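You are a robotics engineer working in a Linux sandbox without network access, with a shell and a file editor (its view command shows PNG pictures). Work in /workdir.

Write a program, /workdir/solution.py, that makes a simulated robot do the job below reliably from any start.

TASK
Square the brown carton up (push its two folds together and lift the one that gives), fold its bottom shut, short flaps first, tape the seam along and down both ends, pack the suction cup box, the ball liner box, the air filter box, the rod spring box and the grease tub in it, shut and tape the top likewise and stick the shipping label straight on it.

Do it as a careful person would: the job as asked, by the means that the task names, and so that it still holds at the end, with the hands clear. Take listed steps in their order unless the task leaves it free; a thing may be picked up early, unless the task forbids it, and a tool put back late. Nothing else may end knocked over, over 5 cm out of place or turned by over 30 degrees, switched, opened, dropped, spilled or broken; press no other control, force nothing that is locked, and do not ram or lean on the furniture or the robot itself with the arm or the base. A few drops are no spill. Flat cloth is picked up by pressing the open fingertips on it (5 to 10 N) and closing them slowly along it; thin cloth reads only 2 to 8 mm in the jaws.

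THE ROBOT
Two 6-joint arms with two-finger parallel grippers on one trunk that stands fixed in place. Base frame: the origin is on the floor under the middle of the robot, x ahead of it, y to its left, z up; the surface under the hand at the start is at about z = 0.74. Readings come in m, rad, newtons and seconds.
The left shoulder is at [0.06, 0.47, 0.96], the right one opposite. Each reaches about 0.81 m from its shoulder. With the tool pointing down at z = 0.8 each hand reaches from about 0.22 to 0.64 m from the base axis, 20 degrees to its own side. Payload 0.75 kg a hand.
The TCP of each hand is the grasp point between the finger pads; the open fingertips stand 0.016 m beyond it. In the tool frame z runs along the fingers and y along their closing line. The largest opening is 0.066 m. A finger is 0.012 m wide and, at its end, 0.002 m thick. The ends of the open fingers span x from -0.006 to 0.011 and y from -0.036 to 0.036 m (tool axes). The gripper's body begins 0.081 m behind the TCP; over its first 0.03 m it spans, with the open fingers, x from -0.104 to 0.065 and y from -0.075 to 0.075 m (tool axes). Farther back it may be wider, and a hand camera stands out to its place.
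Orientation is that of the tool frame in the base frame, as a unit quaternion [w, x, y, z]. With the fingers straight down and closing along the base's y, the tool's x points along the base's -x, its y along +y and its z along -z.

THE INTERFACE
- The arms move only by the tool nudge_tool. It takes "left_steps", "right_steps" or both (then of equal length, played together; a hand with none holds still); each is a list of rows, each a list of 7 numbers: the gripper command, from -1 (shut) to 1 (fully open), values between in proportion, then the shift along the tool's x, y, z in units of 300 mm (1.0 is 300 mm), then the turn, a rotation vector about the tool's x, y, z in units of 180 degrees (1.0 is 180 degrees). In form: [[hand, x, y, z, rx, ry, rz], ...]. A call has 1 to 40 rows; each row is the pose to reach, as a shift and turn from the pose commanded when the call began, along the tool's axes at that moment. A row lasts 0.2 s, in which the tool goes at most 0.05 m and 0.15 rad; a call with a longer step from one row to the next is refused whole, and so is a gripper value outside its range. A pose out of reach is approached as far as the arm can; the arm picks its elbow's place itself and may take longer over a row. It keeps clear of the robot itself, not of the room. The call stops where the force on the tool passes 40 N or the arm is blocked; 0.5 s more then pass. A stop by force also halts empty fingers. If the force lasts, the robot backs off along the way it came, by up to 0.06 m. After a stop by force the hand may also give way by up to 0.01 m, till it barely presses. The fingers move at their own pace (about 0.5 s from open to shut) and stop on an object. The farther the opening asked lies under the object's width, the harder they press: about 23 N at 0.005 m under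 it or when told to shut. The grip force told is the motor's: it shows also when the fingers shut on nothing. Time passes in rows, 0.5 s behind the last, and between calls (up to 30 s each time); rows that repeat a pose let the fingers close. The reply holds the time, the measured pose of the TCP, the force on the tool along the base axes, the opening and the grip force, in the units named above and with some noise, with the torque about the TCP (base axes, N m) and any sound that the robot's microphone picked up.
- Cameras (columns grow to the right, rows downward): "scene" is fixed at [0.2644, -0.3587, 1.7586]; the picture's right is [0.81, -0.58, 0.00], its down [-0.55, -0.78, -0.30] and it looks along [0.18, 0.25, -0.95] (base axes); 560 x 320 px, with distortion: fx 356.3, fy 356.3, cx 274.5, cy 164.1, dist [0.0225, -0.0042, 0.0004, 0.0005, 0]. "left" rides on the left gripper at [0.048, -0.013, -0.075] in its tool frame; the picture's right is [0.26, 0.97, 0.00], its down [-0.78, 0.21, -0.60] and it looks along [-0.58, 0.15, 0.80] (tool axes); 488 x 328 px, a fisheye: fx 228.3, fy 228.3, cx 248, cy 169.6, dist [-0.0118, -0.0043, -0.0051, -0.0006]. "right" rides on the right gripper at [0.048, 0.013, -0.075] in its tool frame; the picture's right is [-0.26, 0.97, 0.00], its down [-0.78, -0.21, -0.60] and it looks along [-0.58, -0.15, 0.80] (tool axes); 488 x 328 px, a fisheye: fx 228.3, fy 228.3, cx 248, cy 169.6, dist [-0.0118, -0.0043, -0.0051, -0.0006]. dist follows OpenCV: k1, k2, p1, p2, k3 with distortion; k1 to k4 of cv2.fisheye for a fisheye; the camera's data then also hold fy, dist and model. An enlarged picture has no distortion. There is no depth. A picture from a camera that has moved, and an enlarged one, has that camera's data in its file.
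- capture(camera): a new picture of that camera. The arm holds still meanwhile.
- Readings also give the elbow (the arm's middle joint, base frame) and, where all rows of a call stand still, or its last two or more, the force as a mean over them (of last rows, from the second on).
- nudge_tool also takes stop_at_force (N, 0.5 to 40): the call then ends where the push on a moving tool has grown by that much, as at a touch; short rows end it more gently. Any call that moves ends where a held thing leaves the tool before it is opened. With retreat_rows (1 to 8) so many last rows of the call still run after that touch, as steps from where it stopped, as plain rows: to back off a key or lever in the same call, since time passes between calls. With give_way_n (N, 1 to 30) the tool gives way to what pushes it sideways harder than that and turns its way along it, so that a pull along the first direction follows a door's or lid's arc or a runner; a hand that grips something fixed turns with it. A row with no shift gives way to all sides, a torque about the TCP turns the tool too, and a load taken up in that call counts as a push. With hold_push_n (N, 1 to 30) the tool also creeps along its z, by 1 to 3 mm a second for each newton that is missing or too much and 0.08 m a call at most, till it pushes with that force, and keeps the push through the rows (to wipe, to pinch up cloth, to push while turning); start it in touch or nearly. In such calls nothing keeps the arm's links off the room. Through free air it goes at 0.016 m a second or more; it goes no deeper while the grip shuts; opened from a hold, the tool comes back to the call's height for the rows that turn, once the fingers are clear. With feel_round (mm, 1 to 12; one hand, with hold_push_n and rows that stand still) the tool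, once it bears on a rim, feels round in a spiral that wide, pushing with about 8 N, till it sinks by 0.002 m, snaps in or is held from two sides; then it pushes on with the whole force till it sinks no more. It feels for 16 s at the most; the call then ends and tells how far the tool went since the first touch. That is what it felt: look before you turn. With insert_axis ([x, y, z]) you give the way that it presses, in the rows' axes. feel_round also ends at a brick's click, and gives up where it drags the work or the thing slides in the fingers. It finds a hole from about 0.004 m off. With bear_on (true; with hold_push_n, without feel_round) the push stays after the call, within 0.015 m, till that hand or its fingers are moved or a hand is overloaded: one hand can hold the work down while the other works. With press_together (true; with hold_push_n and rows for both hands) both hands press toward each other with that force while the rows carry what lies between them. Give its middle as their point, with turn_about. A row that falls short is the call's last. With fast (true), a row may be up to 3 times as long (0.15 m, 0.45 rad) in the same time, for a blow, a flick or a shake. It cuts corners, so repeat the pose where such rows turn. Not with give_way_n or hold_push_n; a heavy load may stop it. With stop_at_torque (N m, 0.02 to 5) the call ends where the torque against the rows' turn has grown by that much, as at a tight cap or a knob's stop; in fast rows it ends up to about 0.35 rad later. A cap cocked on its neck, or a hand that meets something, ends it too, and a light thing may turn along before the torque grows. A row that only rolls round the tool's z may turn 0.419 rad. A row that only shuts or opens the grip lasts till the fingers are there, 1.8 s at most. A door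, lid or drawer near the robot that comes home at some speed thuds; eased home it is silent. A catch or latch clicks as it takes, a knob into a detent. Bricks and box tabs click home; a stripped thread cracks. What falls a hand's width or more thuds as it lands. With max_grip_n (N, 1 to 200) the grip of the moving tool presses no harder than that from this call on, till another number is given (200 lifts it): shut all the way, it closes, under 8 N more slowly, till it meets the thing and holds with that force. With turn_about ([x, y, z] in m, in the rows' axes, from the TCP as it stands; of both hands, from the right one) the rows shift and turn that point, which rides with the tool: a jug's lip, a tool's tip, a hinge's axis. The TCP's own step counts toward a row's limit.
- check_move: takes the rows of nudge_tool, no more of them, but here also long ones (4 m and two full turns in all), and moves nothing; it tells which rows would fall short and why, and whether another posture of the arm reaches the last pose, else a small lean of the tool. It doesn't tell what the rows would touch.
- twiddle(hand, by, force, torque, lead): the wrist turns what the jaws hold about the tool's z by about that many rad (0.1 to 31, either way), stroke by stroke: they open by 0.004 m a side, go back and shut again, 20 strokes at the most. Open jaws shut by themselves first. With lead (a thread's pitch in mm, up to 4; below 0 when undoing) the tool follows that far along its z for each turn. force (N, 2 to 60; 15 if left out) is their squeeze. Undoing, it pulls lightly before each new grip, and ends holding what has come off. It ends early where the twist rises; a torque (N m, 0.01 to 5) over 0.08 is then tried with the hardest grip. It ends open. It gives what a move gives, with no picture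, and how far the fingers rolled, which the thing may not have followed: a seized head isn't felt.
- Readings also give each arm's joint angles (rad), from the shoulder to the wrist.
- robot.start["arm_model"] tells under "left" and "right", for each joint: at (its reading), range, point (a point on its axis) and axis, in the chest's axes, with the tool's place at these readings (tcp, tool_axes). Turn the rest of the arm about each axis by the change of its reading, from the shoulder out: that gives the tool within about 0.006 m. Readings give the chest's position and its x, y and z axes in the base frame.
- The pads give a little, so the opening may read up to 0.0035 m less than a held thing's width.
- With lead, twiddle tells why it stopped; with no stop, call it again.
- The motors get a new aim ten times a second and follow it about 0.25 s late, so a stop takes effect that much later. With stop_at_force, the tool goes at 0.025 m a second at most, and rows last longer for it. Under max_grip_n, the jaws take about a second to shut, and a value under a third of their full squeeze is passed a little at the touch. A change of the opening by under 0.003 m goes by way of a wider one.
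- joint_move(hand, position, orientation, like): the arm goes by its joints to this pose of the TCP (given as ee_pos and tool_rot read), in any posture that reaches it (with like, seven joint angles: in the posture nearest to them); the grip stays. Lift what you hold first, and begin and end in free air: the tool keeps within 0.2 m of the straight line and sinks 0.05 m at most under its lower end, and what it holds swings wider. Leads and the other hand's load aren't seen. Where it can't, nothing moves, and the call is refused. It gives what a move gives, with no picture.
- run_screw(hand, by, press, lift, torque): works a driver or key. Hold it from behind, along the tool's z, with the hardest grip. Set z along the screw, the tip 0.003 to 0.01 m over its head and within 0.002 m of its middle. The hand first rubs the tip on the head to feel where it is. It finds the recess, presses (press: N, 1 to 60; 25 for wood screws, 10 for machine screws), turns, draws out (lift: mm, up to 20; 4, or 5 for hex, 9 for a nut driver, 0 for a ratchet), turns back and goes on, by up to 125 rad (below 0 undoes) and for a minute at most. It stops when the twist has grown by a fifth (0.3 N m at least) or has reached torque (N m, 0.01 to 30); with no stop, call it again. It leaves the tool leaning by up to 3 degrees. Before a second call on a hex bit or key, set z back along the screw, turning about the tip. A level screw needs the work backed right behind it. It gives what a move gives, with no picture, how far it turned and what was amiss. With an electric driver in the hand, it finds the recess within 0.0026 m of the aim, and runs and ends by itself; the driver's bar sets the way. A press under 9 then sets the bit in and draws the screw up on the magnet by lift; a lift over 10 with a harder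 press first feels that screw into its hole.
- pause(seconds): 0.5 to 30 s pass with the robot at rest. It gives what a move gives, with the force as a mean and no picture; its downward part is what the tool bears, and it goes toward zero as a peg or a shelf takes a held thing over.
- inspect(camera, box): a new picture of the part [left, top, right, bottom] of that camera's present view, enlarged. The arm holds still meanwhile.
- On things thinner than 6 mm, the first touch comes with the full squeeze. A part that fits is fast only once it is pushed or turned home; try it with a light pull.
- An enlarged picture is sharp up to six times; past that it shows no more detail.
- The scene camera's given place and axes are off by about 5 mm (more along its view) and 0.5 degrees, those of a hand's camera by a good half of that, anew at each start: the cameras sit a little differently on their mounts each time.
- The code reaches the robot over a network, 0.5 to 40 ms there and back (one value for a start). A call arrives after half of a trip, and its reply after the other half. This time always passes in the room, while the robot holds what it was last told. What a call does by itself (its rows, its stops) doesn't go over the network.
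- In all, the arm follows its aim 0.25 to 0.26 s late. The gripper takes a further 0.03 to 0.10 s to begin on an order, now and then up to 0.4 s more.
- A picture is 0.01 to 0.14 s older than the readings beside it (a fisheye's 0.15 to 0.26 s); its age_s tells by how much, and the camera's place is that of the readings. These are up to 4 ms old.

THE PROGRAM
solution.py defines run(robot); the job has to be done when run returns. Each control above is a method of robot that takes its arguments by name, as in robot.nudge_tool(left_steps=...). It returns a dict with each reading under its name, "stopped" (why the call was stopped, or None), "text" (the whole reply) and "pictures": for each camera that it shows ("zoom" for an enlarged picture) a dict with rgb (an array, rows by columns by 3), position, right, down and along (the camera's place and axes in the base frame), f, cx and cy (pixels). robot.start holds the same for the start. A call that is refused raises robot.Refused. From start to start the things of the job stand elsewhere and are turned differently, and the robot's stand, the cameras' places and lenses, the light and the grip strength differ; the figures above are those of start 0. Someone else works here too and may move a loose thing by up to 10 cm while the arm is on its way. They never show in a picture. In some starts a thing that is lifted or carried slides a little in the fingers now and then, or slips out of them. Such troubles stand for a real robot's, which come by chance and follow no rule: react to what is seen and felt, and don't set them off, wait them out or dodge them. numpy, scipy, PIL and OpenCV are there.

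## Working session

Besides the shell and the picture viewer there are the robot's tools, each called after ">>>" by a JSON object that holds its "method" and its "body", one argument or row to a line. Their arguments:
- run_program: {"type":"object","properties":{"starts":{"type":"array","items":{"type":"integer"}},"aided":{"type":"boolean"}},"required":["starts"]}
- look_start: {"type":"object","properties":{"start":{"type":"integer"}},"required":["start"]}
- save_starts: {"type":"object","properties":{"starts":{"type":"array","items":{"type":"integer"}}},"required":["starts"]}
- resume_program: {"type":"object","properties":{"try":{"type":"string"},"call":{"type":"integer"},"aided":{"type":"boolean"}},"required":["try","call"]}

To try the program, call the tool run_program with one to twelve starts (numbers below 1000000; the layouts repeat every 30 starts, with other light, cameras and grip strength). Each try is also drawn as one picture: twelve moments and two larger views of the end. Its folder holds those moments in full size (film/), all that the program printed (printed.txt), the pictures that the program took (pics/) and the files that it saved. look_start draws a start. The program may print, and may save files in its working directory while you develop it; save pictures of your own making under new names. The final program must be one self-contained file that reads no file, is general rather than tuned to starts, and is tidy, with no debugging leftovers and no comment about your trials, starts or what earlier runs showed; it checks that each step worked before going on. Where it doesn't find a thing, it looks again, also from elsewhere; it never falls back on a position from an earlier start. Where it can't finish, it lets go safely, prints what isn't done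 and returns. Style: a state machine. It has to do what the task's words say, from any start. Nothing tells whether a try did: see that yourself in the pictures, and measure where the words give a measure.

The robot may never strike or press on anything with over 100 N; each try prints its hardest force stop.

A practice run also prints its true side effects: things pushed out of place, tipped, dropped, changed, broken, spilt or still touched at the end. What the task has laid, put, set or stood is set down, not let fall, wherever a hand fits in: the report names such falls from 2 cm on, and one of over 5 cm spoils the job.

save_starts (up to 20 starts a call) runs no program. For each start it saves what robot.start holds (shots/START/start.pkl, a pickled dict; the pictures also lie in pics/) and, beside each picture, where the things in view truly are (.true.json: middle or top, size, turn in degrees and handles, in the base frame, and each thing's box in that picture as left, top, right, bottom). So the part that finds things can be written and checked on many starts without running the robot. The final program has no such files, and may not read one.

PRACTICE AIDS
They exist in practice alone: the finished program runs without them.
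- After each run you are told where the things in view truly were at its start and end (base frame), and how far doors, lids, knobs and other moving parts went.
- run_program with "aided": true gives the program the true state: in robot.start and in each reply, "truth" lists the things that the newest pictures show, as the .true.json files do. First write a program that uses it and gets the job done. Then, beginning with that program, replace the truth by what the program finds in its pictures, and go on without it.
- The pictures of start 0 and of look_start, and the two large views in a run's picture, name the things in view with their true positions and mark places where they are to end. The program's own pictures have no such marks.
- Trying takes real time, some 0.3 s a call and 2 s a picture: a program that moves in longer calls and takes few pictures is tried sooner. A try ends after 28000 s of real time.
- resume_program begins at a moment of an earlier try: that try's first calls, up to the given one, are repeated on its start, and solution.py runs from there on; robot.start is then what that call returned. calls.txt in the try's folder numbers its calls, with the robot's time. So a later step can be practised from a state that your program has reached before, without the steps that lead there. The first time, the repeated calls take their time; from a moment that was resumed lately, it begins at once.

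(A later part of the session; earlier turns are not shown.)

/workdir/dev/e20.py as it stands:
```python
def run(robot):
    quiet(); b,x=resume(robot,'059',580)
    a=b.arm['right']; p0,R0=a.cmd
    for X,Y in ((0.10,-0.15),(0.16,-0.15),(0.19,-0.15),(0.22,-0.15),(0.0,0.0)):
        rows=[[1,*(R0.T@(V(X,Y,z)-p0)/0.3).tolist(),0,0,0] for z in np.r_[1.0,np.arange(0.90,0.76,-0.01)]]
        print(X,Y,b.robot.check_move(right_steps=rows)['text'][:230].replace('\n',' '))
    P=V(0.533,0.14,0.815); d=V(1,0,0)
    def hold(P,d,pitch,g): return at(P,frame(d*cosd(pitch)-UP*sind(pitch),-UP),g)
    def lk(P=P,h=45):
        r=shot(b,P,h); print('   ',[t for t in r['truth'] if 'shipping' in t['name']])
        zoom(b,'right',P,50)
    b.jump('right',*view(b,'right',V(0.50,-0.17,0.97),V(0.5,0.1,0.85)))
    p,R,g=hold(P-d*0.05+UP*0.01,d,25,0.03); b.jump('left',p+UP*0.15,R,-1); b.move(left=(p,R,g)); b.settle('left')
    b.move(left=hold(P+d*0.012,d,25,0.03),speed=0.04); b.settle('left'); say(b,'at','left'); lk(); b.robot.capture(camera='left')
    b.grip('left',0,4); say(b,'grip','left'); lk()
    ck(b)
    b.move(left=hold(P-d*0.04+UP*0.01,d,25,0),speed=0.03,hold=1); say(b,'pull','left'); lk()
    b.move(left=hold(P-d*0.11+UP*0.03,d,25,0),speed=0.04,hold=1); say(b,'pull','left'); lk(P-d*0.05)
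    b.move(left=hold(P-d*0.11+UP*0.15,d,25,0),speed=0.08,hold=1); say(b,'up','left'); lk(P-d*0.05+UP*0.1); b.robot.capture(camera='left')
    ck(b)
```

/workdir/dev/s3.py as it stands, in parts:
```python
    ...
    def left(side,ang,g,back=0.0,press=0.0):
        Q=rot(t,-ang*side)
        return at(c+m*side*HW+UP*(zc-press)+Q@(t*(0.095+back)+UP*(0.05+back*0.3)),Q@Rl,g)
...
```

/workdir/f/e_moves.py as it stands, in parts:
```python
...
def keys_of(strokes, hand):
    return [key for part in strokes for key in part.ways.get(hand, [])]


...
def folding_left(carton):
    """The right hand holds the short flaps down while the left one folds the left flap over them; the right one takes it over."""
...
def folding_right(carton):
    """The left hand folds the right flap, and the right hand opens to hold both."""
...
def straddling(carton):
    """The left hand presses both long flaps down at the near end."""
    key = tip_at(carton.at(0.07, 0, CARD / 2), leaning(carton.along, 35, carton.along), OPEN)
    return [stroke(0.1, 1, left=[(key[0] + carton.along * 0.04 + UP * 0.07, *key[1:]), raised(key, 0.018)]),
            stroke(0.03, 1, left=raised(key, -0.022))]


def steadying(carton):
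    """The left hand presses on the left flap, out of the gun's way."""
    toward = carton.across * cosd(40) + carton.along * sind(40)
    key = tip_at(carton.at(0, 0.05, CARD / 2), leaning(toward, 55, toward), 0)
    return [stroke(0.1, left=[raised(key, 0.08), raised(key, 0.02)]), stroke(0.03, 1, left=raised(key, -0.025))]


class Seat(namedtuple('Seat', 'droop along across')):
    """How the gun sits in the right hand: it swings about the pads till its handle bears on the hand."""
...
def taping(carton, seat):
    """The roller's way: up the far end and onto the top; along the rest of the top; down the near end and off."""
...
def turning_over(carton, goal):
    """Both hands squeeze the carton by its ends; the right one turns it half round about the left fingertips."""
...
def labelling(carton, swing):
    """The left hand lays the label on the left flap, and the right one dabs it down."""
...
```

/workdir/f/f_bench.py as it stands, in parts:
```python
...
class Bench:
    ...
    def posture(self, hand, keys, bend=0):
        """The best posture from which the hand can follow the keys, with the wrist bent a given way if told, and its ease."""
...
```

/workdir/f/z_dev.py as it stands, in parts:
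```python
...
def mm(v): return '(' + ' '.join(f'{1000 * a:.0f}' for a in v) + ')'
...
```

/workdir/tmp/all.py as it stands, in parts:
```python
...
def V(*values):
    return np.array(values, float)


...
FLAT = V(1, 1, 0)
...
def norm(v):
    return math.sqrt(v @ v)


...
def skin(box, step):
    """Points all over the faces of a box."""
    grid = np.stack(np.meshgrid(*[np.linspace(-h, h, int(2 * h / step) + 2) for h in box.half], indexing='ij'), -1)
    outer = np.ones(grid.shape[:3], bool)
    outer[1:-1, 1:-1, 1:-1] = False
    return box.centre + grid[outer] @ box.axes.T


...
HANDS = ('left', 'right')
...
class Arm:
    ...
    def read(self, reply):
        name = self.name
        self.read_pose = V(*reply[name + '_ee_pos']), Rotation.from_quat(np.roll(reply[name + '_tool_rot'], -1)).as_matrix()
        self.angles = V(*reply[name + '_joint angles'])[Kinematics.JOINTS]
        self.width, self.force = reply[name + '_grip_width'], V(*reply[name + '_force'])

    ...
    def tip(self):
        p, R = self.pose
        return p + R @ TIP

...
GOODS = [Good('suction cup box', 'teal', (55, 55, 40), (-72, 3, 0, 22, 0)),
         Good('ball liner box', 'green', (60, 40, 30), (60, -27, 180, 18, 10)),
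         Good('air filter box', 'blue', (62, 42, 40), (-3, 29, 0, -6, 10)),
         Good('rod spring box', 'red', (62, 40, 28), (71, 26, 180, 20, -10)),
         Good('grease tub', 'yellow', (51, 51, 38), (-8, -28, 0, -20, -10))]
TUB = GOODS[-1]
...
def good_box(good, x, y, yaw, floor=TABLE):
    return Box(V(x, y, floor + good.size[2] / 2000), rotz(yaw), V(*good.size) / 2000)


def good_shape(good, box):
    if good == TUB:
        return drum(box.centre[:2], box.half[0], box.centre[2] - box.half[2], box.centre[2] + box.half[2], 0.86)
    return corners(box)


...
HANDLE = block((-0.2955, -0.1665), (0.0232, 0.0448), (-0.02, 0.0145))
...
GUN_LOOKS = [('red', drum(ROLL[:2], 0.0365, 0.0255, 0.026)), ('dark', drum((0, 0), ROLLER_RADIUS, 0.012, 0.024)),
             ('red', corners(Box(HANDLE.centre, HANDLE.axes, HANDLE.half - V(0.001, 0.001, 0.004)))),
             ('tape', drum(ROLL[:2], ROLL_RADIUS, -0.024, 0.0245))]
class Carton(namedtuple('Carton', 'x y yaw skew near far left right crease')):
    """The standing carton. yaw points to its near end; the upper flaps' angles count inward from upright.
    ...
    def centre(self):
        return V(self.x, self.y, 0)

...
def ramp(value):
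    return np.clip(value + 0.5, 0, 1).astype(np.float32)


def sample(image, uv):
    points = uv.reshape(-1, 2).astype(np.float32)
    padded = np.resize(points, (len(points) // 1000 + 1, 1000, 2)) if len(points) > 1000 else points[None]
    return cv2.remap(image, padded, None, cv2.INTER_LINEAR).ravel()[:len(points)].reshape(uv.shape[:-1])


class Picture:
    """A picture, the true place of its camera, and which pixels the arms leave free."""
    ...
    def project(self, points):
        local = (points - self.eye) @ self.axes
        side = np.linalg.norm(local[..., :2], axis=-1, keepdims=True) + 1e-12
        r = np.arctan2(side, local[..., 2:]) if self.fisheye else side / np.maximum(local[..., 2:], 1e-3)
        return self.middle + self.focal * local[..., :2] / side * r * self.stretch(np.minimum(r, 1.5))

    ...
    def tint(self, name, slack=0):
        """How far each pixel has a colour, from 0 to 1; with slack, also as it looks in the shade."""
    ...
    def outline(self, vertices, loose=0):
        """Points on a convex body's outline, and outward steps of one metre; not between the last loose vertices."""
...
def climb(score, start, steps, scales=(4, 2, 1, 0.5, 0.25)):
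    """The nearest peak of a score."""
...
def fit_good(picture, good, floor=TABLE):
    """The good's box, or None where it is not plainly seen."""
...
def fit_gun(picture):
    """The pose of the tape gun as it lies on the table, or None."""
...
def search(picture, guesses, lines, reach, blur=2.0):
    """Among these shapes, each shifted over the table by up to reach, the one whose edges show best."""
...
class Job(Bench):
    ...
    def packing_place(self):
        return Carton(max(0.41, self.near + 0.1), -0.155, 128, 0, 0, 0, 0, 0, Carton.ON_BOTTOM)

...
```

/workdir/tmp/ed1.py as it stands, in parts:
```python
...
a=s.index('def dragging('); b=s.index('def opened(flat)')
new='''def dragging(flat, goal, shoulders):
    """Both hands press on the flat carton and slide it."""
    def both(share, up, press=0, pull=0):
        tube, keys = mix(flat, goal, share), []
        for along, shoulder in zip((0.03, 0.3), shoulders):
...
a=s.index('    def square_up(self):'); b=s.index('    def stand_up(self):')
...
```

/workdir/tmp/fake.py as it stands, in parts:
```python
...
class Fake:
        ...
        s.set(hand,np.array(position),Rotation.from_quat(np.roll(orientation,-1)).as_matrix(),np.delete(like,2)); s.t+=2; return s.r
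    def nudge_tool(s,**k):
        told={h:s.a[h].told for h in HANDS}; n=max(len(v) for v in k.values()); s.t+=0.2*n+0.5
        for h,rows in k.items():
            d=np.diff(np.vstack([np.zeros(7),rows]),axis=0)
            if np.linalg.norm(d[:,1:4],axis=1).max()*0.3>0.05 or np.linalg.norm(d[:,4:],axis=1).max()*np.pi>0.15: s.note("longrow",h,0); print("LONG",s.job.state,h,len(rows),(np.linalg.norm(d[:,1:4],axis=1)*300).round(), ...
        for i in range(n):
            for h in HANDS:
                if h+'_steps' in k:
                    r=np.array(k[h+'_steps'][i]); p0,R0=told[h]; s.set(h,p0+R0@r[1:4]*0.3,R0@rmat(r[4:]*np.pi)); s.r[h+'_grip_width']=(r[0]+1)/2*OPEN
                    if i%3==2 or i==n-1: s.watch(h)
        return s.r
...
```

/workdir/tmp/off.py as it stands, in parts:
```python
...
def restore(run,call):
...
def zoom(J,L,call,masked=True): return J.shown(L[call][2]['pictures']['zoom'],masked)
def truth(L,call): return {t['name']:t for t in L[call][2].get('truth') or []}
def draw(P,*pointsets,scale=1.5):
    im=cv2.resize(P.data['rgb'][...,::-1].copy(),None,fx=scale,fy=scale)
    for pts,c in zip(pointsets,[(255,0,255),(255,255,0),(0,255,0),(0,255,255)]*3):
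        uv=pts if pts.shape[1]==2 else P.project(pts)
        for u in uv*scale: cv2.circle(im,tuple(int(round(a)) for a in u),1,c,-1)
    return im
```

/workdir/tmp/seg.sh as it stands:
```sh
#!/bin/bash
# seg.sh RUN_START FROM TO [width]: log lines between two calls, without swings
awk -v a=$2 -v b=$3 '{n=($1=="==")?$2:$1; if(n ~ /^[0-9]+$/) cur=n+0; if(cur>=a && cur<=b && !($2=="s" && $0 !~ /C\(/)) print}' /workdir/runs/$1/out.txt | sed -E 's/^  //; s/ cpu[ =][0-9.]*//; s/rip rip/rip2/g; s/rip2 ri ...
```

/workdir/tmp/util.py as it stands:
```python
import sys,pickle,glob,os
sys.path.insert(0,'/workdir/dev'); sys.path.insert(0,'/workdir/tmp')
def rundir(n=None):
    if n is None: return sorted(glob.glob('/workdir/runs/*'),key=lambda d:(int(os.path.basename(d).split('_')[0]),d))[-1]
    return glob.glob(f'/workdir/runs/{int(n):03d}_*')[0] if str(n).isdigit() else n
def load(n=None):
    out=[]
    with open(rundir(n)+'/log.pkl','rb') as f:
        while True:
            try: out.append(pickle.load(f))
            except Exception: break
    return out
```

```bash
cd /workdir; tmp/seg.sh 070_start3 248 295 150; echo; tmp/seg.sh 070_start0 160 222 150 | grep -v "SEE goods"
```

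```text
249 SEE carton (400 -137) yaw 148 skew -3 flaps [71. 72. -1. 12.] ERR (-1 -3) 0.8 q 0.48
253 L (323 8 986) w40 | R (387 -112 948) w66 
254 L (366 -18 972) w40 | R (387 -110 901) lag(1 2 6) w66 >> C(406 -136 916)147 lb95 rb97
255 L (368 -18 972) w3 >> C(407 -138 916)148
256 L (348 -51 953) lag(2 3 4) F(-4 9 4) w3 >> bb50
257 L (349 -54 954) lag(4 0 8) w3 | R (396 -121 920) lag(-4 1 -5) w66 >> C(411 -141 919)149 lb85 rb92
258 R (432 -142 1001) w66 >> C(417 -139 924)152 rb89
259 L (344 -61 936) lag(3 0 7) w4 | R (441 -130 1015) w0 >> C(413 -139 923)150 bb74 lb88
260 R (441 -130 947) w0 
261 R (442 -129 934) lag(1 0 7) F(-2 0 8) w0 >> C(412 -138 916)149 bb79
262 L (343 -61 932) w12 
263 L (292 -48 935) F(1 -8 -3) w12 
264 R (443 -128 922) lag(2 1 10) F(2 2 11) w0 >> C(413 -136 916)149 bb90
265 L (233 -108 990) w40 >> bt2
266 L (277 -144 972) F(-2 8 0) w40 
267 L (277 -145 972) w3 >> fb6
268 L (292 -123 956) w0 >> C(416 -137 916)149
fold_long: stopped in row 8 (left hand): the held thing left the tool; the commanded pose is now the measured one
269 L (291 -125 962) lag(0 -2 6) w12 
270 L (265 -95 1042) lag(-1 -1 14) w12 
273 R (444 -127 923) lag(3 2 11) w12 >> C(413 -141 916)149
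274 R (441 -129 1027) lag(0 0 15) w12 >> C(407 -150 916)148 bb52
== 275 fold_long t=398
276 SEE carton (407 -148) yaw 149 skew -2 flaps [71. 72. -2. 13.] ERR (0 2) 0.7 q 0.50
278 R (370 -208 967) w50 
279 R (370 -208 967) w2 >> C(410 -145 916)148 fb10
280 R (362 -197 970) w2 >> C(404 -136 918)146
281 R (362 -196 970) w40 >> C(401 -139 916)146 fb7
282 R (371 -182 1044) w40 
284 SEE carton (402 -138) yaw 146 skew -1 flaps [71. 72. -1. 11.] ERR (1 1) 0.2 q 0.47
288 L (327 10 986) w40 | R (389 -112 949) lag(0 1 4) w65 >> C(410 -123 921)146 bb85
289 L (368 -18 973) w40 | R (396 -105 933) lag(7 7 38) F(-1 -6 33) w62 >> C(416 -114 914)146 bb90 bt18 lb90
290 L (368 -19 973) w0 
291 L (349 -49 949) w0 
292 L (349 -50 949) w0 | R (399 -119 939) lag(-3 3 13) w65 >> C(420 -126 916)146
293 R (434 -146 1001) w66 >> C(429 -133 916)146 bb53 lb88
294 L (344 -57 930) w0 | R (444 -135 1015) w0 
295 R (444 -135 948) F(8 5 3) w0 >> C(430 -131 916)146 bb57

161 R (391 -194 968) w50 
162 R (391 -194 967) w3 >> C(455 -117 916)141
163 R (354 -205 968) w2 >> C(415 -124 919)143
164 R (354 -205 970) w39 >> C(416 -123 916)143
165 R (351 -207 1047) w39 
167 SEE carton (420 -123) yaw 143 skew 0 flaps [69. 82. 23. -2.] ERR (4 0) 0.3 q 0.39
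169 R (370 -190 969) w50 
170 R (370 -189 968) w2 >> C(434 -111 918)139
171 R (355 -204 968) w2 >> C(414 -122 920)143
172 R (354 -204 969) w41 >> C(416 -119 916)143
173 R (353 -206 1046) w41 
175 SEE carton (421 -118) yaw 142 skew -2 flaps [69. 82. 24. -2.] ERR (5 1) 0.8 q 0.43
180 L (341 13 981) w40 | R (409 -91 948) w66 
181 L (382 -14 969) lag(-4 -1 1) w40 | R (410 -89 901) lag(0 3 6) w66 >> C(422 -122 916)142 lb95 rb102
182 L (384 -13 968) w0 
183 L (374 -27 949) w0 
184 L (374 -28 948) w0 | R (420 -100 925) w66 >> C(432 -132 916)142 lb75 rb86
185 R (454 -127 1002) F(-8 -4 -2) w66 >> lb67 rb71
186 L (369 -35 929) w0 | R (463 -116 1016) F(-8 -7 -4) w0 
187 R (463 -115 948) F(9 8 2) w0 
188 R (463 -115 925) F(10 6 1) w0 
189 L (368 -36 930) w12 
190 L (321 -17 935) w12 
191 R (462 -115 913) w0 
192 L (248 -86 991) w40 
193 L (292 -125 972) w40 
194 L (292 -124 972) w0 
195 L (322 -85 932) w0 
196 R (472 -104 976) F(-8 -8 -3) w0 
197 R (472 -103 973) w66 >> C(444 -119 923)142
198 R (445 -137 925) w66 >> C(434 -131 916)142
199 L (323 -84 933) w12 
200 L (295 -41 935) w12 
201 R (447 -135 910) lag(2 1 4) w66 
202 L (265 -14 1012) w12 
203 SEE carton (441 -128) yaw 142 skew -2 flaps [90. 90. 90. 90.] ERR (6 3) 0.2 q 0.45
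206 L (385 -86 943) F(-4 8 -2) w66 
207 L (387 -87 911) lag(2 -2 9) w66 >> lb105
208 R (385 -215 1024) w66 >> C(433 -134 916)141
== 208 take_gun t=311
209 SEE tape gun (510 -492 772) yaw 26.3 q 0.00
211 R (455 -549 799) w55 
212 has_moved False
213 R (455 -549 799) w55 >> lb107
214 R (474 -552 793) w55 >> GUN(500 -523 769)26/0
take_gun: stopped in row 7 (right hand): the force on the tool passed its limit at 44 N (the readings are from after the stop); the commanded pose is 
215 L (388 -86 910) lag(2 -1 7) w66 
216 L (369 -71 1004) lag(1 0 9) w66 >> C(431 -131 916)141 lb67
218 R (472 -553 794) w66 
219 R (464 -554 897) lag(0 0 5) w66 
== 221 take_gun t=330
```

```bash
cd /workdir; tmp/seg.sh 070_start8 192 200 150; cat > tmp/g2.py <<'E'
from off import *
ims=[]
for run,lo,hi in (('070_start8',192,213),('070_start0',208,213),('070_start1',220,230),('070_start10',599,622)):
    J,L=restore(run,lo+1)
    for k in range(lo+1,hi):
        if L[k][0]=='inspect':
            J,_=restore(run,k); g=fit_gun(zoom(J,L,k)) or g
        if L[k][0]=='capture':
            J,_=restore(run,k-1); data=L[k][2]['pictures']['right']; arm=J.arms.right
            (p0,R0),(p1,R1)=arm.read_pose,arm.pose
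            P=Picture(data,R1@R0.T,p1+R1@R0.T@(data['position']-p0)-data['position'])
            p,R=g; shape=p+GUN_LOOKS[0][1]@R.T
            uv=P.project(shape); inside=np.vstack([uv.mean(0)+s*(uv-uv.mean(0)) for s in (.3,.5,.7)])
            seen=sample(P.free*(1-P.tint('dark')),inside)>.5
            print(run,k,seen.mean(),sample(P.tint('red'),inside)[seen].mean())
            ims.append(draw(P,inside,p+skin(HANDLE,0.01)@R.T,scale=1)); break
cv2.imwrite('a.png',np.vstack([np.hstack(ims[:2]),np.hstack(ims[2:4])]))
E
cd tmp; python3 g2.py
```

```text
192 R (372 -237 1024) w66 >> C(411 -138 916)144 ft3
== 192 take_gun t=291
193 SEE tape gun (556 -406 772) yaw 24.0 q 0.00
195 R (498 -460 799) w55 
196 has_moved True
take_gun: the tape gun has been moved
197 L (353 -108 926) lag(0 -7 23) F(-2 2 14) w66 
198 L (336 -87 991) lag(2 1 -4) w66 >> C(399 -124 916)145 bb53 fb53
200 R (497 -459 798) w66 
070_start8 196 0.5333333333333333 0.6251752
070_start0 212 0.5333333333333333 0.97214466
070_start1 226 0.46111111111111114 1.0
070_start10 605 0.5555555555555556 1.0
```

View /workdir/tmp/a.png

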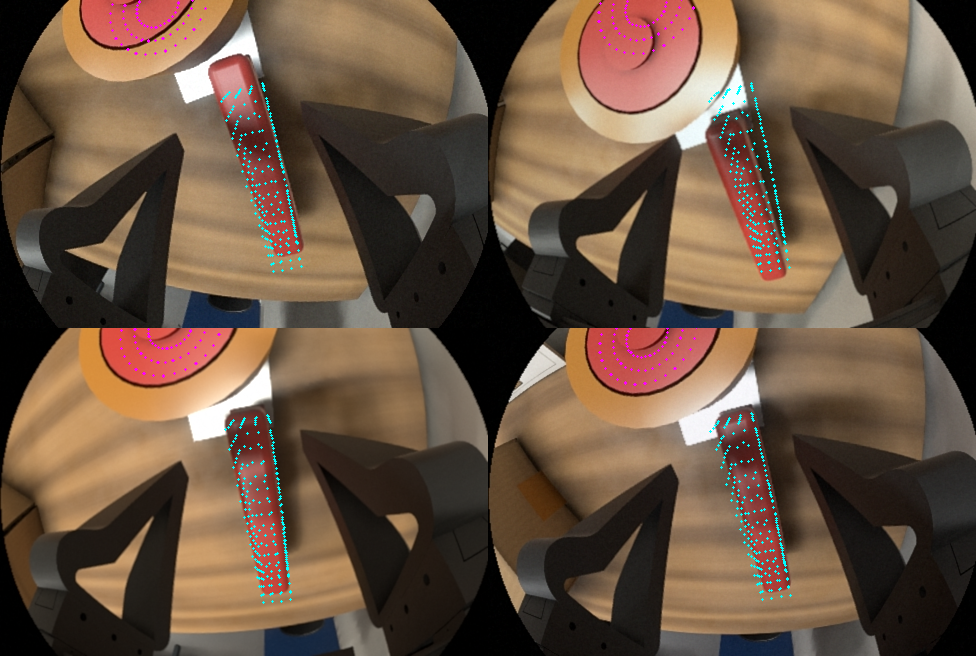

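```bash
cd /workdir; tmp/seg.sh 070_start1 408 424 150; cat > tmp/g3.py <<'E'
from off import *
import re
def hand_view(J,L,k,hand):
    data=L[k][2]['pictures'][hand]; arm=J.arms[hand]
    (p0,R0),(p1,R1)=arm.read_pose,arm.pose
    P=Picture(data,R1@R0.T,p1+R1@R0.T@(data['position']-p0)-data['position'])
    dark=P.tint('dark')*ramp((0.25-np.hypot(P.colour[...,1],P.colour[...,2]))/0.1)
    P.free*=1-cv2.dilate(cv2.erode(dark,np.ones((5,5))),np.ones((11,11)))
    return P
ims=[]
for s in (0,1,3,5,8,9,10,12,17):
    run=f'070_start{s}'; J,L=restore(run,10)
    for k in range(10,len(L)):
        if L[k][0]!='capture': continue
        hand=L[k][1]['camera']; J,_=restore(run,k-1); P=hand_view(J,L,k,hand); tip=J.arms[hand].tip
        T=truth(L,k); 
        if J.state=='take_gun': continue
        c=[(norm((V(*T[g.name]['centre'])-tip)*FLAT),g) for g in GOODS if g.name in T]
        if not c: print(s,k,'none'); continue
        d,g=min(c); t=T[g.name]
        best=None
        for yaw in (t['yaw'],t['yaw']+90):
            def match(x): return P.match(g.tint,good_shape(g,good_box(g,*x)))
            x0=V(*t['centre'][:2],yaw); x=climb(lambda x:match(x)[0],x0+V(.005,-.005,3),V(.001,.001,0 if g==TUB else 1.5))
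            if best is None or match(x)[0]>best[0][0]: best=match(x),x,x0
        (sc,seen),x,x0=best
        f=fit_good(P,g)
        print(s,k,hand[0],g.tint,f'd{d*1000:.0f}',mm((x-x0)[:2]),f'{(x-x0)[2]:.0f} sc {sc/seen:.2f} seen {seen:.2f}',None if f is None else mm(f.centre[:2]-x0[:2]), end=' | ')
        if (s,g.tint)==(1,'red') or sc/seen<.45: ims.append(draw(P,P.outline(good_shape(g,good_box(g,*x)))[0],scale=.7))
    print()
ims=(ims+[ims[0]*0]*6)[:6]
cv2.imwrite('a.png',np.vstack([np.hstack(ims[:3]),np.hstack(ims[3:6])]))
E
cd tmp; python3 g3.py
```

```text
408 R (386 -181 797) w41 >> FILT(386 -174 797)-143/10
409 R (385 -181 777) w41 >> FILT(386 -175 777)-143/10
410 R (385 -182 776) w50 >> FILT(383 -176 764)-143/1
411 R (386 -179 965) lag(-1 2 -4) w50 
== 411 pack t=668
416 SEE rod spring box (539 30 754) yaw 82 ERR (1 -4 0) 0 tilt 0 q 0.00
SHIFT rod spring box left Grasp(turn=0, lean=30, roll=-12) (340 100 754)
419 L (541 18 794) w60 
420 has_moved False
421 L (539 19 790) w60 
422 L (537 11 762) lag(-4 -8 10) w60 
pack: a finger came down on the rod spring box
423 L (533 9 760) lag(-7 -10 8) F(-11 6 5) w66 
424 L (535 43 842) lag(-1 3 -4) w66 
0 76 l blue d1 (-2 -4) -2 sc 0.70 seen 0.92 (-1 0) | 
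1 91 l blue d9 (9 -4) -0 sc 0.43 seen 1.00 (-4 -1) | 1 301 l teal d2 (-2 1) -0 sc 0.96 seen 0.99 (-2 1) | 1 322 r teal d8 (4 -1) -1 sc 0.92 seen 1.00 (4 -2) | 1 338 l green d2 (-4 -2) -0 sc 0.91 seen 0.99 (-4 -2) | 1 358 r green d10 (5 -2) -0 sc 0.93 seen 0.99 (5 -2) | 1 377 l blue d5 (6 -1) -2 sc 0.77 seen 0.65 (6 -1) | 1 399 r blue d5 (3 -12) 0 sc 0.60 seen 0.93 (2 -8) | 1 420 l red d16 (0 -7) -0 sc 0.63 seen 0.98 (0 -7) | 1 433 l red d3 (0 -10) -0 sc 0.71 seen 0.98 (-0 -11) | 
3 92 l teal d5 (-5 -5) 1 sc 0.77 seen 0.88 (-5 -5) | 3 108 l red d59 (10 -5) 3 sc 0.12 seen 0.99 (40 -29) | 3 121 l red d1 (-8 -1) -1 sc 0.83 seen 0.98 (-8 -1) | 3 139 r yellow d4 (-3 3) 3 sc 0.85 seen 1.00 (-3 3) | 3 155 r blue d6 (7 -4) -2 sc 0.46 seen 0.88 (2 5) | 
5 79 l teal d2 (-6 2) -0 sc 0.85 seen 0.96 (-5 -1) | 5 95 r yellow d10 (5 -1) 3 sc 0.18 seen 1.00 (-11 -15) | 

9 276 l teal d5 (-9 0) 0 sc 0.69 seen 0.99 (-9 0) | 9 298 r teal d3 (-3 0) 1 sc 0.91 seen 0.96 (-3 -0) | 9 315 l green d3 (-3 -1) -0 sc 0.72 seen 0.97 (-3 -1) | 9 334 r green d1 (-3 0) 2 sc 0.90 seen 0.90 (-2 0) | 9 353 l blue d7 (6 -4) 0 sc 0.45 seen 0.99 (-9 -2) | 9 372 r blue d5 (-4 -2) 1 sc 0.95 seen 0.90 (-1 5) | 9 388 l red d6 (-13 -1) -1 sc 0.79 seen 1.00 (-13 -1) | 9 408 r red d5 (-3 0) 2 sc 0.80 seen 0.98 (-2 0) | 9 426 l yellow d8 (-13 -2) 3 sc 0.76 seen 1.00 (-12 -0) | 9 446 r yellow d3 (-4 -2) 3 sc 0.85 seen 0.98 (-3 -2) | 
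10 294 r teal d16 (5 1) 1 sc 0.95 seen 0.98 (5 1) | 10 312 l green d8 (6 -1) -2 sc 0.91 seen 0.87 (5 -1) | 10 331 r green d13 (6 1) 2 sc 0.94 seen 0.96 (6 0) | 10 348 l blue d6 (3 3) -1 sc 0.97 seen 0.97 (3 3) | 10 367 r blue d6 (4 -3) 2 sc 0.94 seen 0.77 (9 5) | 10 384 l red d6 (2 -4) -1 sc 0.86 seen 0.81 (3 -4) | 10 405 r red d12 (6 2) 2 sc 0.91 seen 0.98 (6 2) | 10 423 l yellow d7 (-2 4) 3 sc 0.93 seen 0.99 (-2 3) | 10 442 r yellow d5 (4 -4) 3 sc 0.75 seen 1.00 (4 -4) | 
12 101 r green d13 (-3 4) 1 sc 0.75 seen 0.98 (-3 4) | 12 118 l blue d1 (9 0) 0 sc 0.63 seen 0.98 (-3 5) | 12 135 r red d5 (-4 -2) 1 sc 0.84 seen 0.97 (-3 -1) | 
17 111 l green d5 (5 -6) -2 sc 0.48 seen 1.00 (-0 8) | 17 315 r teal d12 (6 -7) -0 sc 0.35 seen 0.81 (8 5) | 17 334 l green d41 (1 3) -2 sc 0.21 seen 0.98 (-21 13) | 17 346 l green d16 (7 1) -2 sc 0.86 seen 0.95 (7 1) | 17 367 r green d11 (9 1) 0 sc 0.96 seen 0.91 (9 1) | 17 384 l blue d6 (7 -4) -2 sc 0.44 seen 0.99 (-5 3) | 17 404 r blue d4 (0 6) 1 sc 0.75 seen 0.99 (0 6) | 17 420 l red d4 (4 -1) -2 sc 0.52 seen 0.97 (-4 1) | 17 440 r red d12 (9 0) 0 sc 0.93 seen 0.94 (9 -0) | 17 458 l yellow d4 (-4 5) 3 sc 1.00 seen 1.00 (-4 5) | 17 476 r yellow d8 (-1 3) 3 sc 0.61 seen 0.99 (-1 2) | 
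```

View /workdir/tmp/a.png

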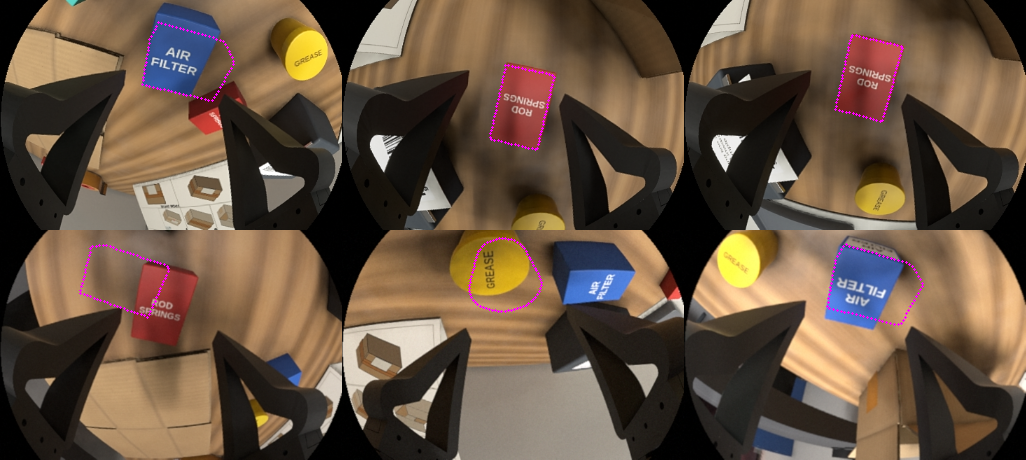

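```bash
cd /workdir; grep -n -E "^==|^[a-z_]+:" runs/070_start13/out.txt | cut -d: -f2- | cut -c1-90 | tr '\n' ';' | sed 's/ t=[0-9]* cpu=[0-9]*//g'; echo; n=$(grep -m1 "square_up t=" runs/070_start13/out.txt | cut -d' ' -f2); tmp/seg.sh 070_start13 $((n-1)) $((n+52)) 150 | grep -v " goods"
```

```text
== 0 survey;== 6 show_fingers;== 37 touch_table;== 71 make_room;== 92 slide_flat;== 99 make_room;== 104 slide_flat;== 104 square_up;square_up: the fold did not give;== 132 make_room;== 135 slide_flat;== 135 square_up;== 161 stand_up;== 173 fold_short;fold_short: a short flap did not stay folded;== 190 fold_short;fold_short: a short flap did not stay folded;== 201 end;
103 SEE tape gun (556 -480 772) yaw 7.8 ERR (-2 6) 0.8 tilt 0 q 0.00
104 SEE flat carton (362 -44) yaw -81.8 angle 2 ERR (1 -2) 0.2 q 0.58
== 104 slide_flat t=118
== 104 square_up t=118
108 L (358 -29 772) w66 | R (419 -448 769) w66 
109 L (358 -29 759) w66 
110 L (358 -28 743) lag(-1 0 4) F(-5 8 6) w66 
111 L (361 -31 743) lag(1 -3 8) F(-5 9 13) w66 
112 L (361 -31 744) w66 
113 R (418 -449 757) w66 
114 R (418 -449 741) F(-3 1 11) w66 
115 R (418 -449 740) lag(-2 0 5) F(-7 -2 20) w66 
116 R (418 -449 741) w66 
117 L (360 -29 743) w66 
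118 L (362 -40 743) F(-6 16 8) w66 | R (417 -431 741) lag(-1 6 1) w66 >> C(334 -160 823)98
119 L (362 -42 743) F(-2 17 6) w66 | R (415 -430 771) F(3 -14 -2) w66 >> C(333 -154 832)98
120 L (362 -42 743) F(-3 16 8) w66 | R (416 -427 796) F(0 -14 -2) w66 >> C(332 -149 839)98
121 L (362 -43 743) F(-4 21 9) w66 | R (417 -430 770) F(1 -18 3) w66 >> C(333 -155 832)98
122 L (363 -44 744) F(-4 20 8) w66 | R (416 -427 798) F(0 -18 -2) w66 >> C(332 -149 839)98
123 L (363 -44 744) F(-3 22 9) w66 | R (415 -430 770) F(2 -21 2) w66 >> C(333 -156 831)98
124 L (363 -44 744) F(-4 22 8) w66 | R (416 -427 797) F(3 -21 -1) w66 >> C(333 -149 839)98
125 L (360 -29 744) w66 | R (420 -448 745) w66 >> C(334 -161 823)98
square_up: the fold did not give
126 L (360 -29 744) w66 
127 L (357 -11 839) w66 
129 R (421 -449 745) w66 
130 R (421 -453 844) w66
== 132 make_room t=168
134 SEE tape gun (556 -480 772) yaw 7.8 ERR (-2 6) 0.8 tilt 0 q 0.00
135 SEE flat carton (361 -40) yaw -81.8 angle 2 ERR (0 -2) 0.2 q 0.60
== 135 slide_flat t=168
== 135 square_up t=168
139 L (360 -25 774) lag(1 -1 4) w66 | R (420 -444 771) w66 
140 L (359 -25 762) lag(0 -1 4) w66 
141 L (359 -24 743) lag(0 0 4) w66 
142 L (361 -26 743) lag(2 -2 8) F(-4 8 8) w66 
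143 L (362 -26 743) lag(3 -3 12) F(-7 12 13) w66 
144 L (361 -25 743) w66 
145 R (419 -444 758) w66 
146 R (419 -444 741) F(1 0 8) w66 
147 R (419 -444 741) lag(0 0 6) F(-5 -1 20) w66 
148 R (417 -445 741) w66 
149 L (359 -24 743) w66 
150 L (362 -34 743) F(-6 16 9) w66 | R (416 -424 741) lag(-2 7 1) w66 >> C(332 -154 823)98
151 L (363 -36 743) F(-5 19 9) w66 | R (415 -424 772) F(4 -12 -2) w66 >> C(331 -149 832)98
152 L (363 -36 743) F(-5 18 8) w66 | R (416 -421 798) F(2 -14 -2) w66 >> C(330 -143 839)98
153 L (363 -37 743) F(-3 20 8) w66 | R (416 -425 770) F(4 -18 2) w66 >> C(331 -151 832)98
154 L (363 -39 744) F(-2 18 8) w66 | R (415 -422 797) F(1 -17 -1) w66 >> C(331 -145 839)98
155 L (363 -41 745) lag(3 -4 4) F(0 18 10) w66 | R (415 -425 770) F(2 -21 1) w66 >> C(331 -151 831)98
156 L (363 -41 745) lag(3 -4 5) F(0 18 10) w66 | R (416 -421 797) F(2 -20 0) w66 >> C(331 -145 839)98
```

```bash
cd /workdir; cat > tmp/g4.py <<'E'
from off import *
import re
for run in ['070_start%d'%s for s in (0,1,3,5,8,9,10,12,13,17)]:
    txt=open(f'/workdir/runs/{run}/out.txt').read()
    n=int(re.search(r'== (\d+) square_up',txt).group(1)); J,L=restore(run,n); f=J.tube
    w0={k[13:]:t['now'] for k,t in truth(L,n).items() if 'wall' in k}
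    out=[]
    for k in range(n+8,n+24):
        r=L[k][2]
        if L[k][0]=='nudge_tool' and 'left_steps' in L[k][1] and 'right_steps' in L[k][1]:
            T=truth(L,k); w={a[13]:t['now'] for a,t in T.items() if 'wall' in a}
            for h in HANDS: J.arms[h].read(r)
            out.append(f"{V(*r['left_force'])@-f.along:.0f}/{V(*r['right_force'])@f.along:.0f} z{1000*(J.arms.right.tip[2]-.74):.0f} s{1000*norm(J.arms.right.tip-J.arms.left.tip):.0f} {w}".replace("'",''))
    print(run[4:],w0,' | '.join(out[:4]))
E
cd tmp; python3 g4.py
```

```text
start0 {'back wall': 178.0} 17/10 z4 s399 {l: 2.3, b: 177.6} | 23/15 z34 s397 {l: 13.2, b: 166.8} | 23/13 z60 s393 {l: 23.2, b: 156.8} | 17/5 z165 s255 {l: 112.4, b: 67.6}
start1 {'back wall': 178.0} 17/10 z1 s400 {l: 2.0, b: 178.0} | 24/15 z32 s397 {l: 13.3, b: 166.7} | 21/12 z58 s392 {l: 23.4, b: 156.6} | 18/2 z156 s251 {l: 108.9, b: 71.1}
start3 {'back wall': 178.0} 15/10 z1 s399 {l: 2.0, b: 178.0} | 20/13 z30 s397 {l: 7.9, b: 172.1} | 19/10 z56 s391 {l: 22.4, b: 157.6} | 14/-0 z158 s249 {l: 108.3, b: 71.7}
start5 {'back wall': 178.0} 16/9 z5 s400 {l: 2.0, b: 178.0} | 18/14 z33 s398 {l: 12.5, b: 167.5} | 16/13 z60 s392 {l: 22.6, b: 157.4} | 17/5 z159 s254 {l: 111.7, b: 68.3}
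start8 {'back wall': 178.0} 14/8 z2 s396 {l: 2.0, b: 178.0} | 17/15 z30 s396 {l: 2.0, b: 178.0} | 18/16 z56 s396 {l: 2.0, b: 178.0} | 24/17 z30 s396 {l: 2.0, b: 178.0}
start9 {'back wall': 178.0} 15/10 z1 s398 {l: 2.0, b: 178.0} | 20/17 z30 s398 {l: 2.0, b: 178.0} | 20/17 z56 s397 {l: 2.0, b: 178.0} | 22/18 z29 s395 {l: 12.5, b: 167.5}
start10 {'back wall': 178.0} 15/8 z-0 s399 {l: 2.0, b: 178.0} | 20/16 z30 s399 {l: 2.0, b: 178.0} | 21/16 z54 s399 {l: 2.0, b: 178.0} | 25/18 z29 s397 {l: 12.6, b: 167.4}
start12 {'left wall': 2.0} 15/9 z1 s399 {l: 2.0, b: 178.0} | 16/14 z31 s397 {l: 12.8, b: 167.2} | 16/11 z57 s391 {l: 23.1, b: 156.9} | 12/-0 z155 s242 {l: 112.0, b: 68.0}
start13 {'back wall': 178.0} 16/6 z1 s394 {l: 2.0, b: 178.0} | 17/14 z31 s393 {l: 2.0, b: 178.0} | 17/14 z56 s392 {l: 2.0, b: 178.0} | 22/18 z30 s392 {l: 2.1, b: 178.0}
start17 {'back wall': 178.0} 25/8 z1 s403 {l: 2.0, b: 178.0} | 23/15 z30 s402 {l: 2.0, b: 178.0} | 23/14 z56 s400 {l: 2.2, b: 177.7} | 26/17 z31 s399 {l: 13.0, b: 167.0}
```

```bash
cd /workdir; sed -n '/== 681/,$p' runs/070_start9/out.txt | sed -E 's/ TEAL\([^)]*\)[-0-9\/]*//; s/ true .* q / q /; s/ lag\(-?[0-3] -?[0-3] -?[0-3]\)//g; s/ F\(-?[0-7] -?[0-7] -?[0-7]\)//g' | cut -c1-230 | head -32; tmp/seg.sh 070_start10 603 616 150
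```

```text
== 681 take_label t=1159 cpu=66
  682 s L (330 359 1035) w0 >> W(502 -92 793)-41/90
  683 SEE carton (446 -156) yaw 139 skew 2 flaps [90. 90. 90. 90.] q 0.50 cpu 0.8
  684 SEE label (585 138 815) yaw 0 ERR (-5 -2 0) 0 tilt 0 q 0.00 cpu 0.1
  686 s L (467 138 906) w0 >>
  687 m L (486 139 821) w30 >>
  688 m L (488 137 821) w30 
  689 m L (541 137 815) w30 >>
  690 m L (544 137 819) lag(4 -1 4) F(-8 4 7) w0 >> SHIP(591 140 823)-90/0
  691 m L (419 137 854) w0 >> SHIP(458 140 831)-90/39
  692 m L (418 137 965) w0 >> SHIP(457 140 943)-90/38
== 692 lay_label t=1178 cpu=67
  DECLINED 0.75 [ 1.093  0.388  1.712 -0.267  0.516 -1.891] [ 1.062  0.7    1.179  2.061 -0.351 -0.362]
  DECLINED 0.375 [ 1.086  0.466  1.578  0.315  0.299 -1.509] [ 1.062  0.7    1.179  2.061 -0.351 -0.362]
  694 s L (332 -77 917) w0 >> SHIP(332 -92 882)39/101
  694 s L (332 -77 917) w0 
  694 s L (332 -77 917) w0 
lay_label: joint_move was refused: it found no way there; nothing moved
  695 m L (332 -78 918) w12 >> SHIP(332 -98 888)48/97
  696 m L (319 -50 1001) w12 >> SHIP(330 -80 975)40/122
  697 s L (331 360 1035) w12 >> SHIP(339 384 1000)178/115
  698 m R (411 -505 883) lag(8 -1 10) w62 >> SHIP(337 365 995)-169/90
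  699 m R (399 -503 978) lag(3 1 4) w62 
  701 s R (330 -461 1064) w62 >> SHIP(341 367 995)-167/90
== 701 take_label t=1196 cpu=68
  702 SEE carton (446 -156) yaw 139 skew 2 flaps [90. 90. 90. 90.] ERR (-4 -1) -1.8 q 0.50 cpu 0.6
  705 s R (201 -470 1065) w62 
take_label: the label is not to be seen
  707 s R (330 -461 1062) w62 >> C(450 -155 840)141
== 707 take_label t=1199 cpu=69
  708 SEE carton (446 -156) yaw 139 skew 2 flaps [90. 90. 90. 90.] ERR (-4 -1) -1.9 q 0.50 cpu 0.6
  711 s R (201 -471 1066) w62 
604 R (532 -469 800) w55 
605 has_moved False
606 R (532 -470 799) w55 
607 R (531 -470 755) w55 
608 R (527 -470 751) w55 
609 R (527 -471 751) w22 
610 R (573 -465 848) F(8 -1 -2) w0 >> GUN(571 -459 769)13/0
take_gun: stopped in row 10 (right hand): the held thing left the tool; the commanded pose is now the measured one
611 L (406 -120 834) lag(1 -4 8) w66 
612 L (391 -101 927) lag(1 -3 8) w66 >> lt67
614 R (574 -466 902) lag(1 -1 14) w0
616 R (532 -467 756) lag(1 4 3) w0 >> GUN(572 -463 769)15/0
```

```bash
cd /workdir; cat > tmp/g5.py <<'E'
from off import *
J,L=restore('070_start9',555)
for crease in (Carton.ON_FLAPS,Carton.ON_BOTTOM):
  for yaw in (132,138,144,150,156):
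    print('crease',crease,'yaw',yaw,' (T tape, S steady, D straddle, F fold, O turn over/label) x=0.38..0.47 ->')
    for y in (-0.10,-0.13,-0.16,-0.19):
        row=[]
        for x in (0.38,0.41,0.44,0.47):
            c=Carton(x,y,yaw,0,70,70,0,0,crease)
            s=''
            for seat in (Seat(46,-.197,-.009),Seat(55,-.196,-.008)):
                s+='T' if J.posture('right',keys_of(sum(taping(c,seat),[]),'right'),1)[0] is not None else '.'
            s+='S' if J.posture('left',keys_of(steadying(c),'left'),1)[0] is not None else '.'
            s+='D' if J.posture('left',keys_of(straddling(c),'left'),1)[0] is not None else '.'
            f=folding_left(c)+folding_right(c)
            s+='F' if J.posture('left',keys_of(f,'left'),-1)[0] is not None and J.posture('right',keys_of(f,'right'),1)[0] is not None else '.'
            if crease==Carton.ON_FLAPS: s+='O' if all(J.posture(h,keys_of(turning_over(c,J.packing_place()),h))[0] is not None for h in HANDS) else '.'
            else: s+='O' if any(J.posture('left',keys_of(sum(labelling(c,sw),[]),'left'),-1)[0] is not None for sw in (0,20,-20)) else '.'
            row.append(s)
        print(f'  y {y:.2f}',' '.join(row))
E
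cd tmp; python3 g5.py; cat > g6.py <<'E'
from off import *
for s in (0,1,3,5,8,9,10,12,17):
    L=load(f'/workdir/runs/070_start{s}'); out=[]
    for k,(n,a,r) in enumerate(L):
        for h in HANDS:
            st=a.get(h+'_steps')
            if st and len(st)==5 and st[-1][0]==-1 and r[h+'_grip_width']<0.006: out.append(f"{k}{h[0]}:{r[h+'_grip_width']*1000:.1f}")
    print(s,' '.join(out))
E
python3 g6.py
```

```text
crease 0.922 yaw 132  (T tape, S steady, D straddle, F fold, O turn over/label) x=0.38..0.47 ->
  y -0.10 ..SDFO ..SDFO ..SD.O ...D..
  y -0.13 ..SDFO ..SDFO ...D.O ...D.O
  y -0.16 T.SDFO T..DFO T..DFO T..D..
  y -0.19 TT.DFO TT.DFO TT.DFO TT....
crease 0.922 yaw 138  (T tape, S steady, D straddle, F fold, O turn over/label) x=0.38..0.47 ->
  y -0.10 ..SDFO ..SD.O ..SD.O ..SD..
  y -0.13 T.SDFO T.SDFO T.SD.O T..D..
  y -0.16 TTSDFO TTSDFO TT.DFO T..D..
  y -0.19 TTSDFO TT.DFO TT..FO TT..F.
crease 0.922 yaw 144  (T tape, S steady, D straddle, F fold, O turn over/label) x=0.38..0.47 ->
  y -0.10 T.SDFO TTSD.O T.SD.. ..SD..
  y -0.13 TTSDFO TTSDFO T.SD.. T.SD..
  y -0.16 TTSDFO TTSDFO TTSDFO T..D..
  y -0.19 TTSDFO TTS.FO TT..FO T...F.
crease 0.922 yaw 150  (T tape, S steady, D straddle, F fold, O turn over/label) x=0.38..0.47 ->
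  y -0.10 TTSDFO T.SD.. T.SD.. ..SD..
  y -0.13 TTSDFO TTSDFO T.SD.. ..SD..
  y -0.16 TTSDFO TTSDFO T.SDF. ......
  y -0.19 TTS.FO TTS.FO T...F. ......
crease 0.922 yaw 156  (T tape, S steady, D straddle, F fold, O turn over/label) x=0.38..0.47 ->
  y -0.10 TTSDF. T.SD.. ..SD.. ..SD..
  y -0.13 TTSDFO T.SDF. ..SD.. ..SD..
  y -0.16 TTSDFO TTSDF. ..S.F. ..S...
  y -0.19 TTS..O TTS..O T.S... ......
crease 0.846 yaw 132  (T tape, S steady, D straddle, F fold, O turn over/label) x=0.38..0.47 ->
  y -0.10 ..SDFO ..SDFO ..SDFO ...D.O
  y -0.13 ..SDFO ..SDFO ...DFO ...DFO
  y -0.16 T.SDFO T..DFO T..DFO T..DFO
  y -0.19 TT.DFO TT.DFO TT.DFO TT.DFO
crease 0.846 yaw 138  (T tape, S steady, D straddle, F fold, O turn over/label) x=0.38..0.47 ->
  y -0.10 ..SDFO T.SDFO T.SDFO T.SD.O
  y -0.13 T.SDFO TTSDFO TTSDFO TT.DFO
  y -0.16 TTSDFO TTSDFO TT.DFO TT.DFO
  y -0.19 TTSDFO TT.DFO TT.DFO TT.DFO
crease 0.846 yaw 144  (T tape, S steady, D straddle, F fold, O turn over/label) x=0.38..0.47 ->
  y -0.10 TTSDFO TTSDFO TTSDFO TTSD.O
  y -0.13 TTSDFO TTSDFO TTSDFO TTSDFO
  y -0.16 TTSDFO TTSDFO TTSDFO TT.DFO
  y -0.19 TTSDFO TTSDFO TT.DFO TT..FO
crease 0.846 yaw 150  (T tape, S steady, D straddle, F fold, O turn over/label) x=0.38..0.47 ->
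  y -0.10 TTSDFO TTSDFO TTSDFO T.SD.O
  y -0.13 TTSDFO TTSDFO TTSDFO TTSD.O
  y -0.16 TTSDFO TTSDFO TTSDFO TTSDFO
  y -0.19 TTSD.O TTSD.O TTS..O TT...O
crease 0.846 yaw 156  (T tape, S steady, D straddle, F fold, O turn over/label) x=0.38..0.47 ->
  y -0.10 TTSDFO TTSDFO TTSDFO T.SD.O
  y -0.13 TTSDFO TTSDFO TTSDFO T.SD.O
  y -0.16 TTSD.O TTSD.O TTSD.O T.S..O
  y -0.19 TTS..O TTS..O TTS..O TTS..O
0 44l:0.0 47l:0.0 51l:0.0 54l:0.0 59r:0.0 62r:0.0 66r:0.0 68r:0.0 131r:0.0 136r:0.0 154r:2.3 162r:2.7 163r:2.3 170r:2.3 182l:0.0 184l:0.0 188r:0.0 194l:0.0 272r:2.3 280r:2.3 281r:2.3 288r:2.3 299l:2.7 301l:4.7 305r:0.0 311l:2.3 323r:2.3 324r:2.3 331r:2.3 332r:2.3 339r:2.3 340r:2.3
1 68l:0.0 69l:0.0 74r:0.0 77r:0.0 81r:0.0 83r:0.0 111l:0.0 111r:0.0 123l:0.0 123r:0.0 159r:0.0 164r:0.0 183r:2.4 194l:2.4 196l:2.7 200r:0.0 206l:2.4 280l:0.0 290l:0.0 290r:0.0 292l:0.0 292r:0.0 294l:0.0 294r:0.0
3 61l:0.0 63l:0.0 67l:0.0 70l:0.0 75r:0.0 79r:0.0 83r:0.0 85r:0.0 186l:0.0 186r:0.0 221r:0.0 226r:0.0 244r:2.5 255l:2.7 257l:3.0 261r:0.0 267l:3.2 279r:2.5 290l:0.0 292l:0.0 296r:0.0 302l:0.0 371r:2.7 382l:0.0 384l:0.0 388r:0.0 394l:0.0
5 48l:0.0 51l:0.0 55l:0.0 58l:0.0 63r:0.0 65r:0.0 69r:0.0 70r:0.0 138r:0.0 143r:0.0 161r:2.4 169r:2.4 170r:2.4 177r:2.4 189l:2.4 191l:2.7 195r:0.0 201l:0.0 251r:2.4 259r:2.4 267r:2.4 278l:0.0 280l:0.0 284r:0.0 290l:0.0 312r:2.4 313r:2.4 320r:2.4 328r:2.4 339l:0.0 341l:0.0 345r:0.0 351l:0.0
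8 44l:0.0 46l:0.0 50l:0.0 52l:0.0 57r:0.0 61r:0.0 65r:0.0 67r:0.0 115r:0.0 120r:0.0 138r:2.6 146r:2.6 154r:2.6 166l:2.7 168l:3.2 172r:0.0 178l:2.6
9 76r:0.0 80r:0.0 84r:0.0 86r:0.0 134r:0.0 139r:0.0 158r:2.5 169l:2.5 171l:2.7 175r:0.0 181l:2.5 255l:0.0 265l:0.0 265r:0.0 267l:0.0 267r:0.0 488r:0.0 497r:0.0 506r:0.0 517l:0.0 519l:0.0 523r:0.0 529l:0.0 581r:0.0 589r:0.0 597r:0.0 608l:2.4 610l:2.6 614r:0.0 620l:2.9 690l:0.1
10 75l:0.0 77l:0.0 81l:0.0 82l:0.0 87r:0.0 89r:0.0 93r:0.0 95r:0.0 146r:0.0 151r:0.0 170r:2.6 181l:2.6 183l:3.0 187r:0.0 193l:2.6 268l:0.0 278l:0.0 278r:0.0 280l:0.0 280r:0.0 282l:0.0 282r:0.0 485r:0.0 494r:0.0 503r:0.0 514l:0.0 516l:0.0 520r:0.0 526l:2.6 545r:0.0 554r:0.0 555r:0.0 563r:0.0 564r:0.0 574l:0.0 576l:0.0 580r:0.0 586l:0.0 670r:0.0 679r:0.0 680r:0.0 688r:0.0 689r:0.0 699l:0.0 701l:0.0 705r:0.0 711l:2.6
12 72l:0.0 74l:0.0 79r:0.0 83r:0.0 87r:0.0 92r:0.0 155l:0.0 155r:0.0 193r:0.0 198r:0.0 215r:2.2 227l:2.5 229l:2.5 233r:0.0 239l:2.5 312r:0.0 313r:0.0 320r:0.0 321r:0.0 328r:0.0 329r:0.0 339l:0.0 341l:0.0 345r:0.0 351l:0.0
17 76l:0.0 79l:0.0 83l:0.0 86l:0.0 91r:0.0 101r:0.0 104r:0.0 171r:0.0 176r:0.0 197r:2.6 208l:2.6 210l:3.0 214r:0.0 220l:2.6 292l:0.0 302l:0.0 302r:0.0 304l:0.0 304r:0.0 306l:0.0 306r:0.0 519r:0.0 528r:0.0 537r:0.0 548l:2.6 550l:2.6 554r:0.0 560l:2.6 618r:0.0 627r:0.0 636r:0.0 658r:0.0 659r:0.0 667r:0.0 668r:0.0 676r:0.0 677r:0.0
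```

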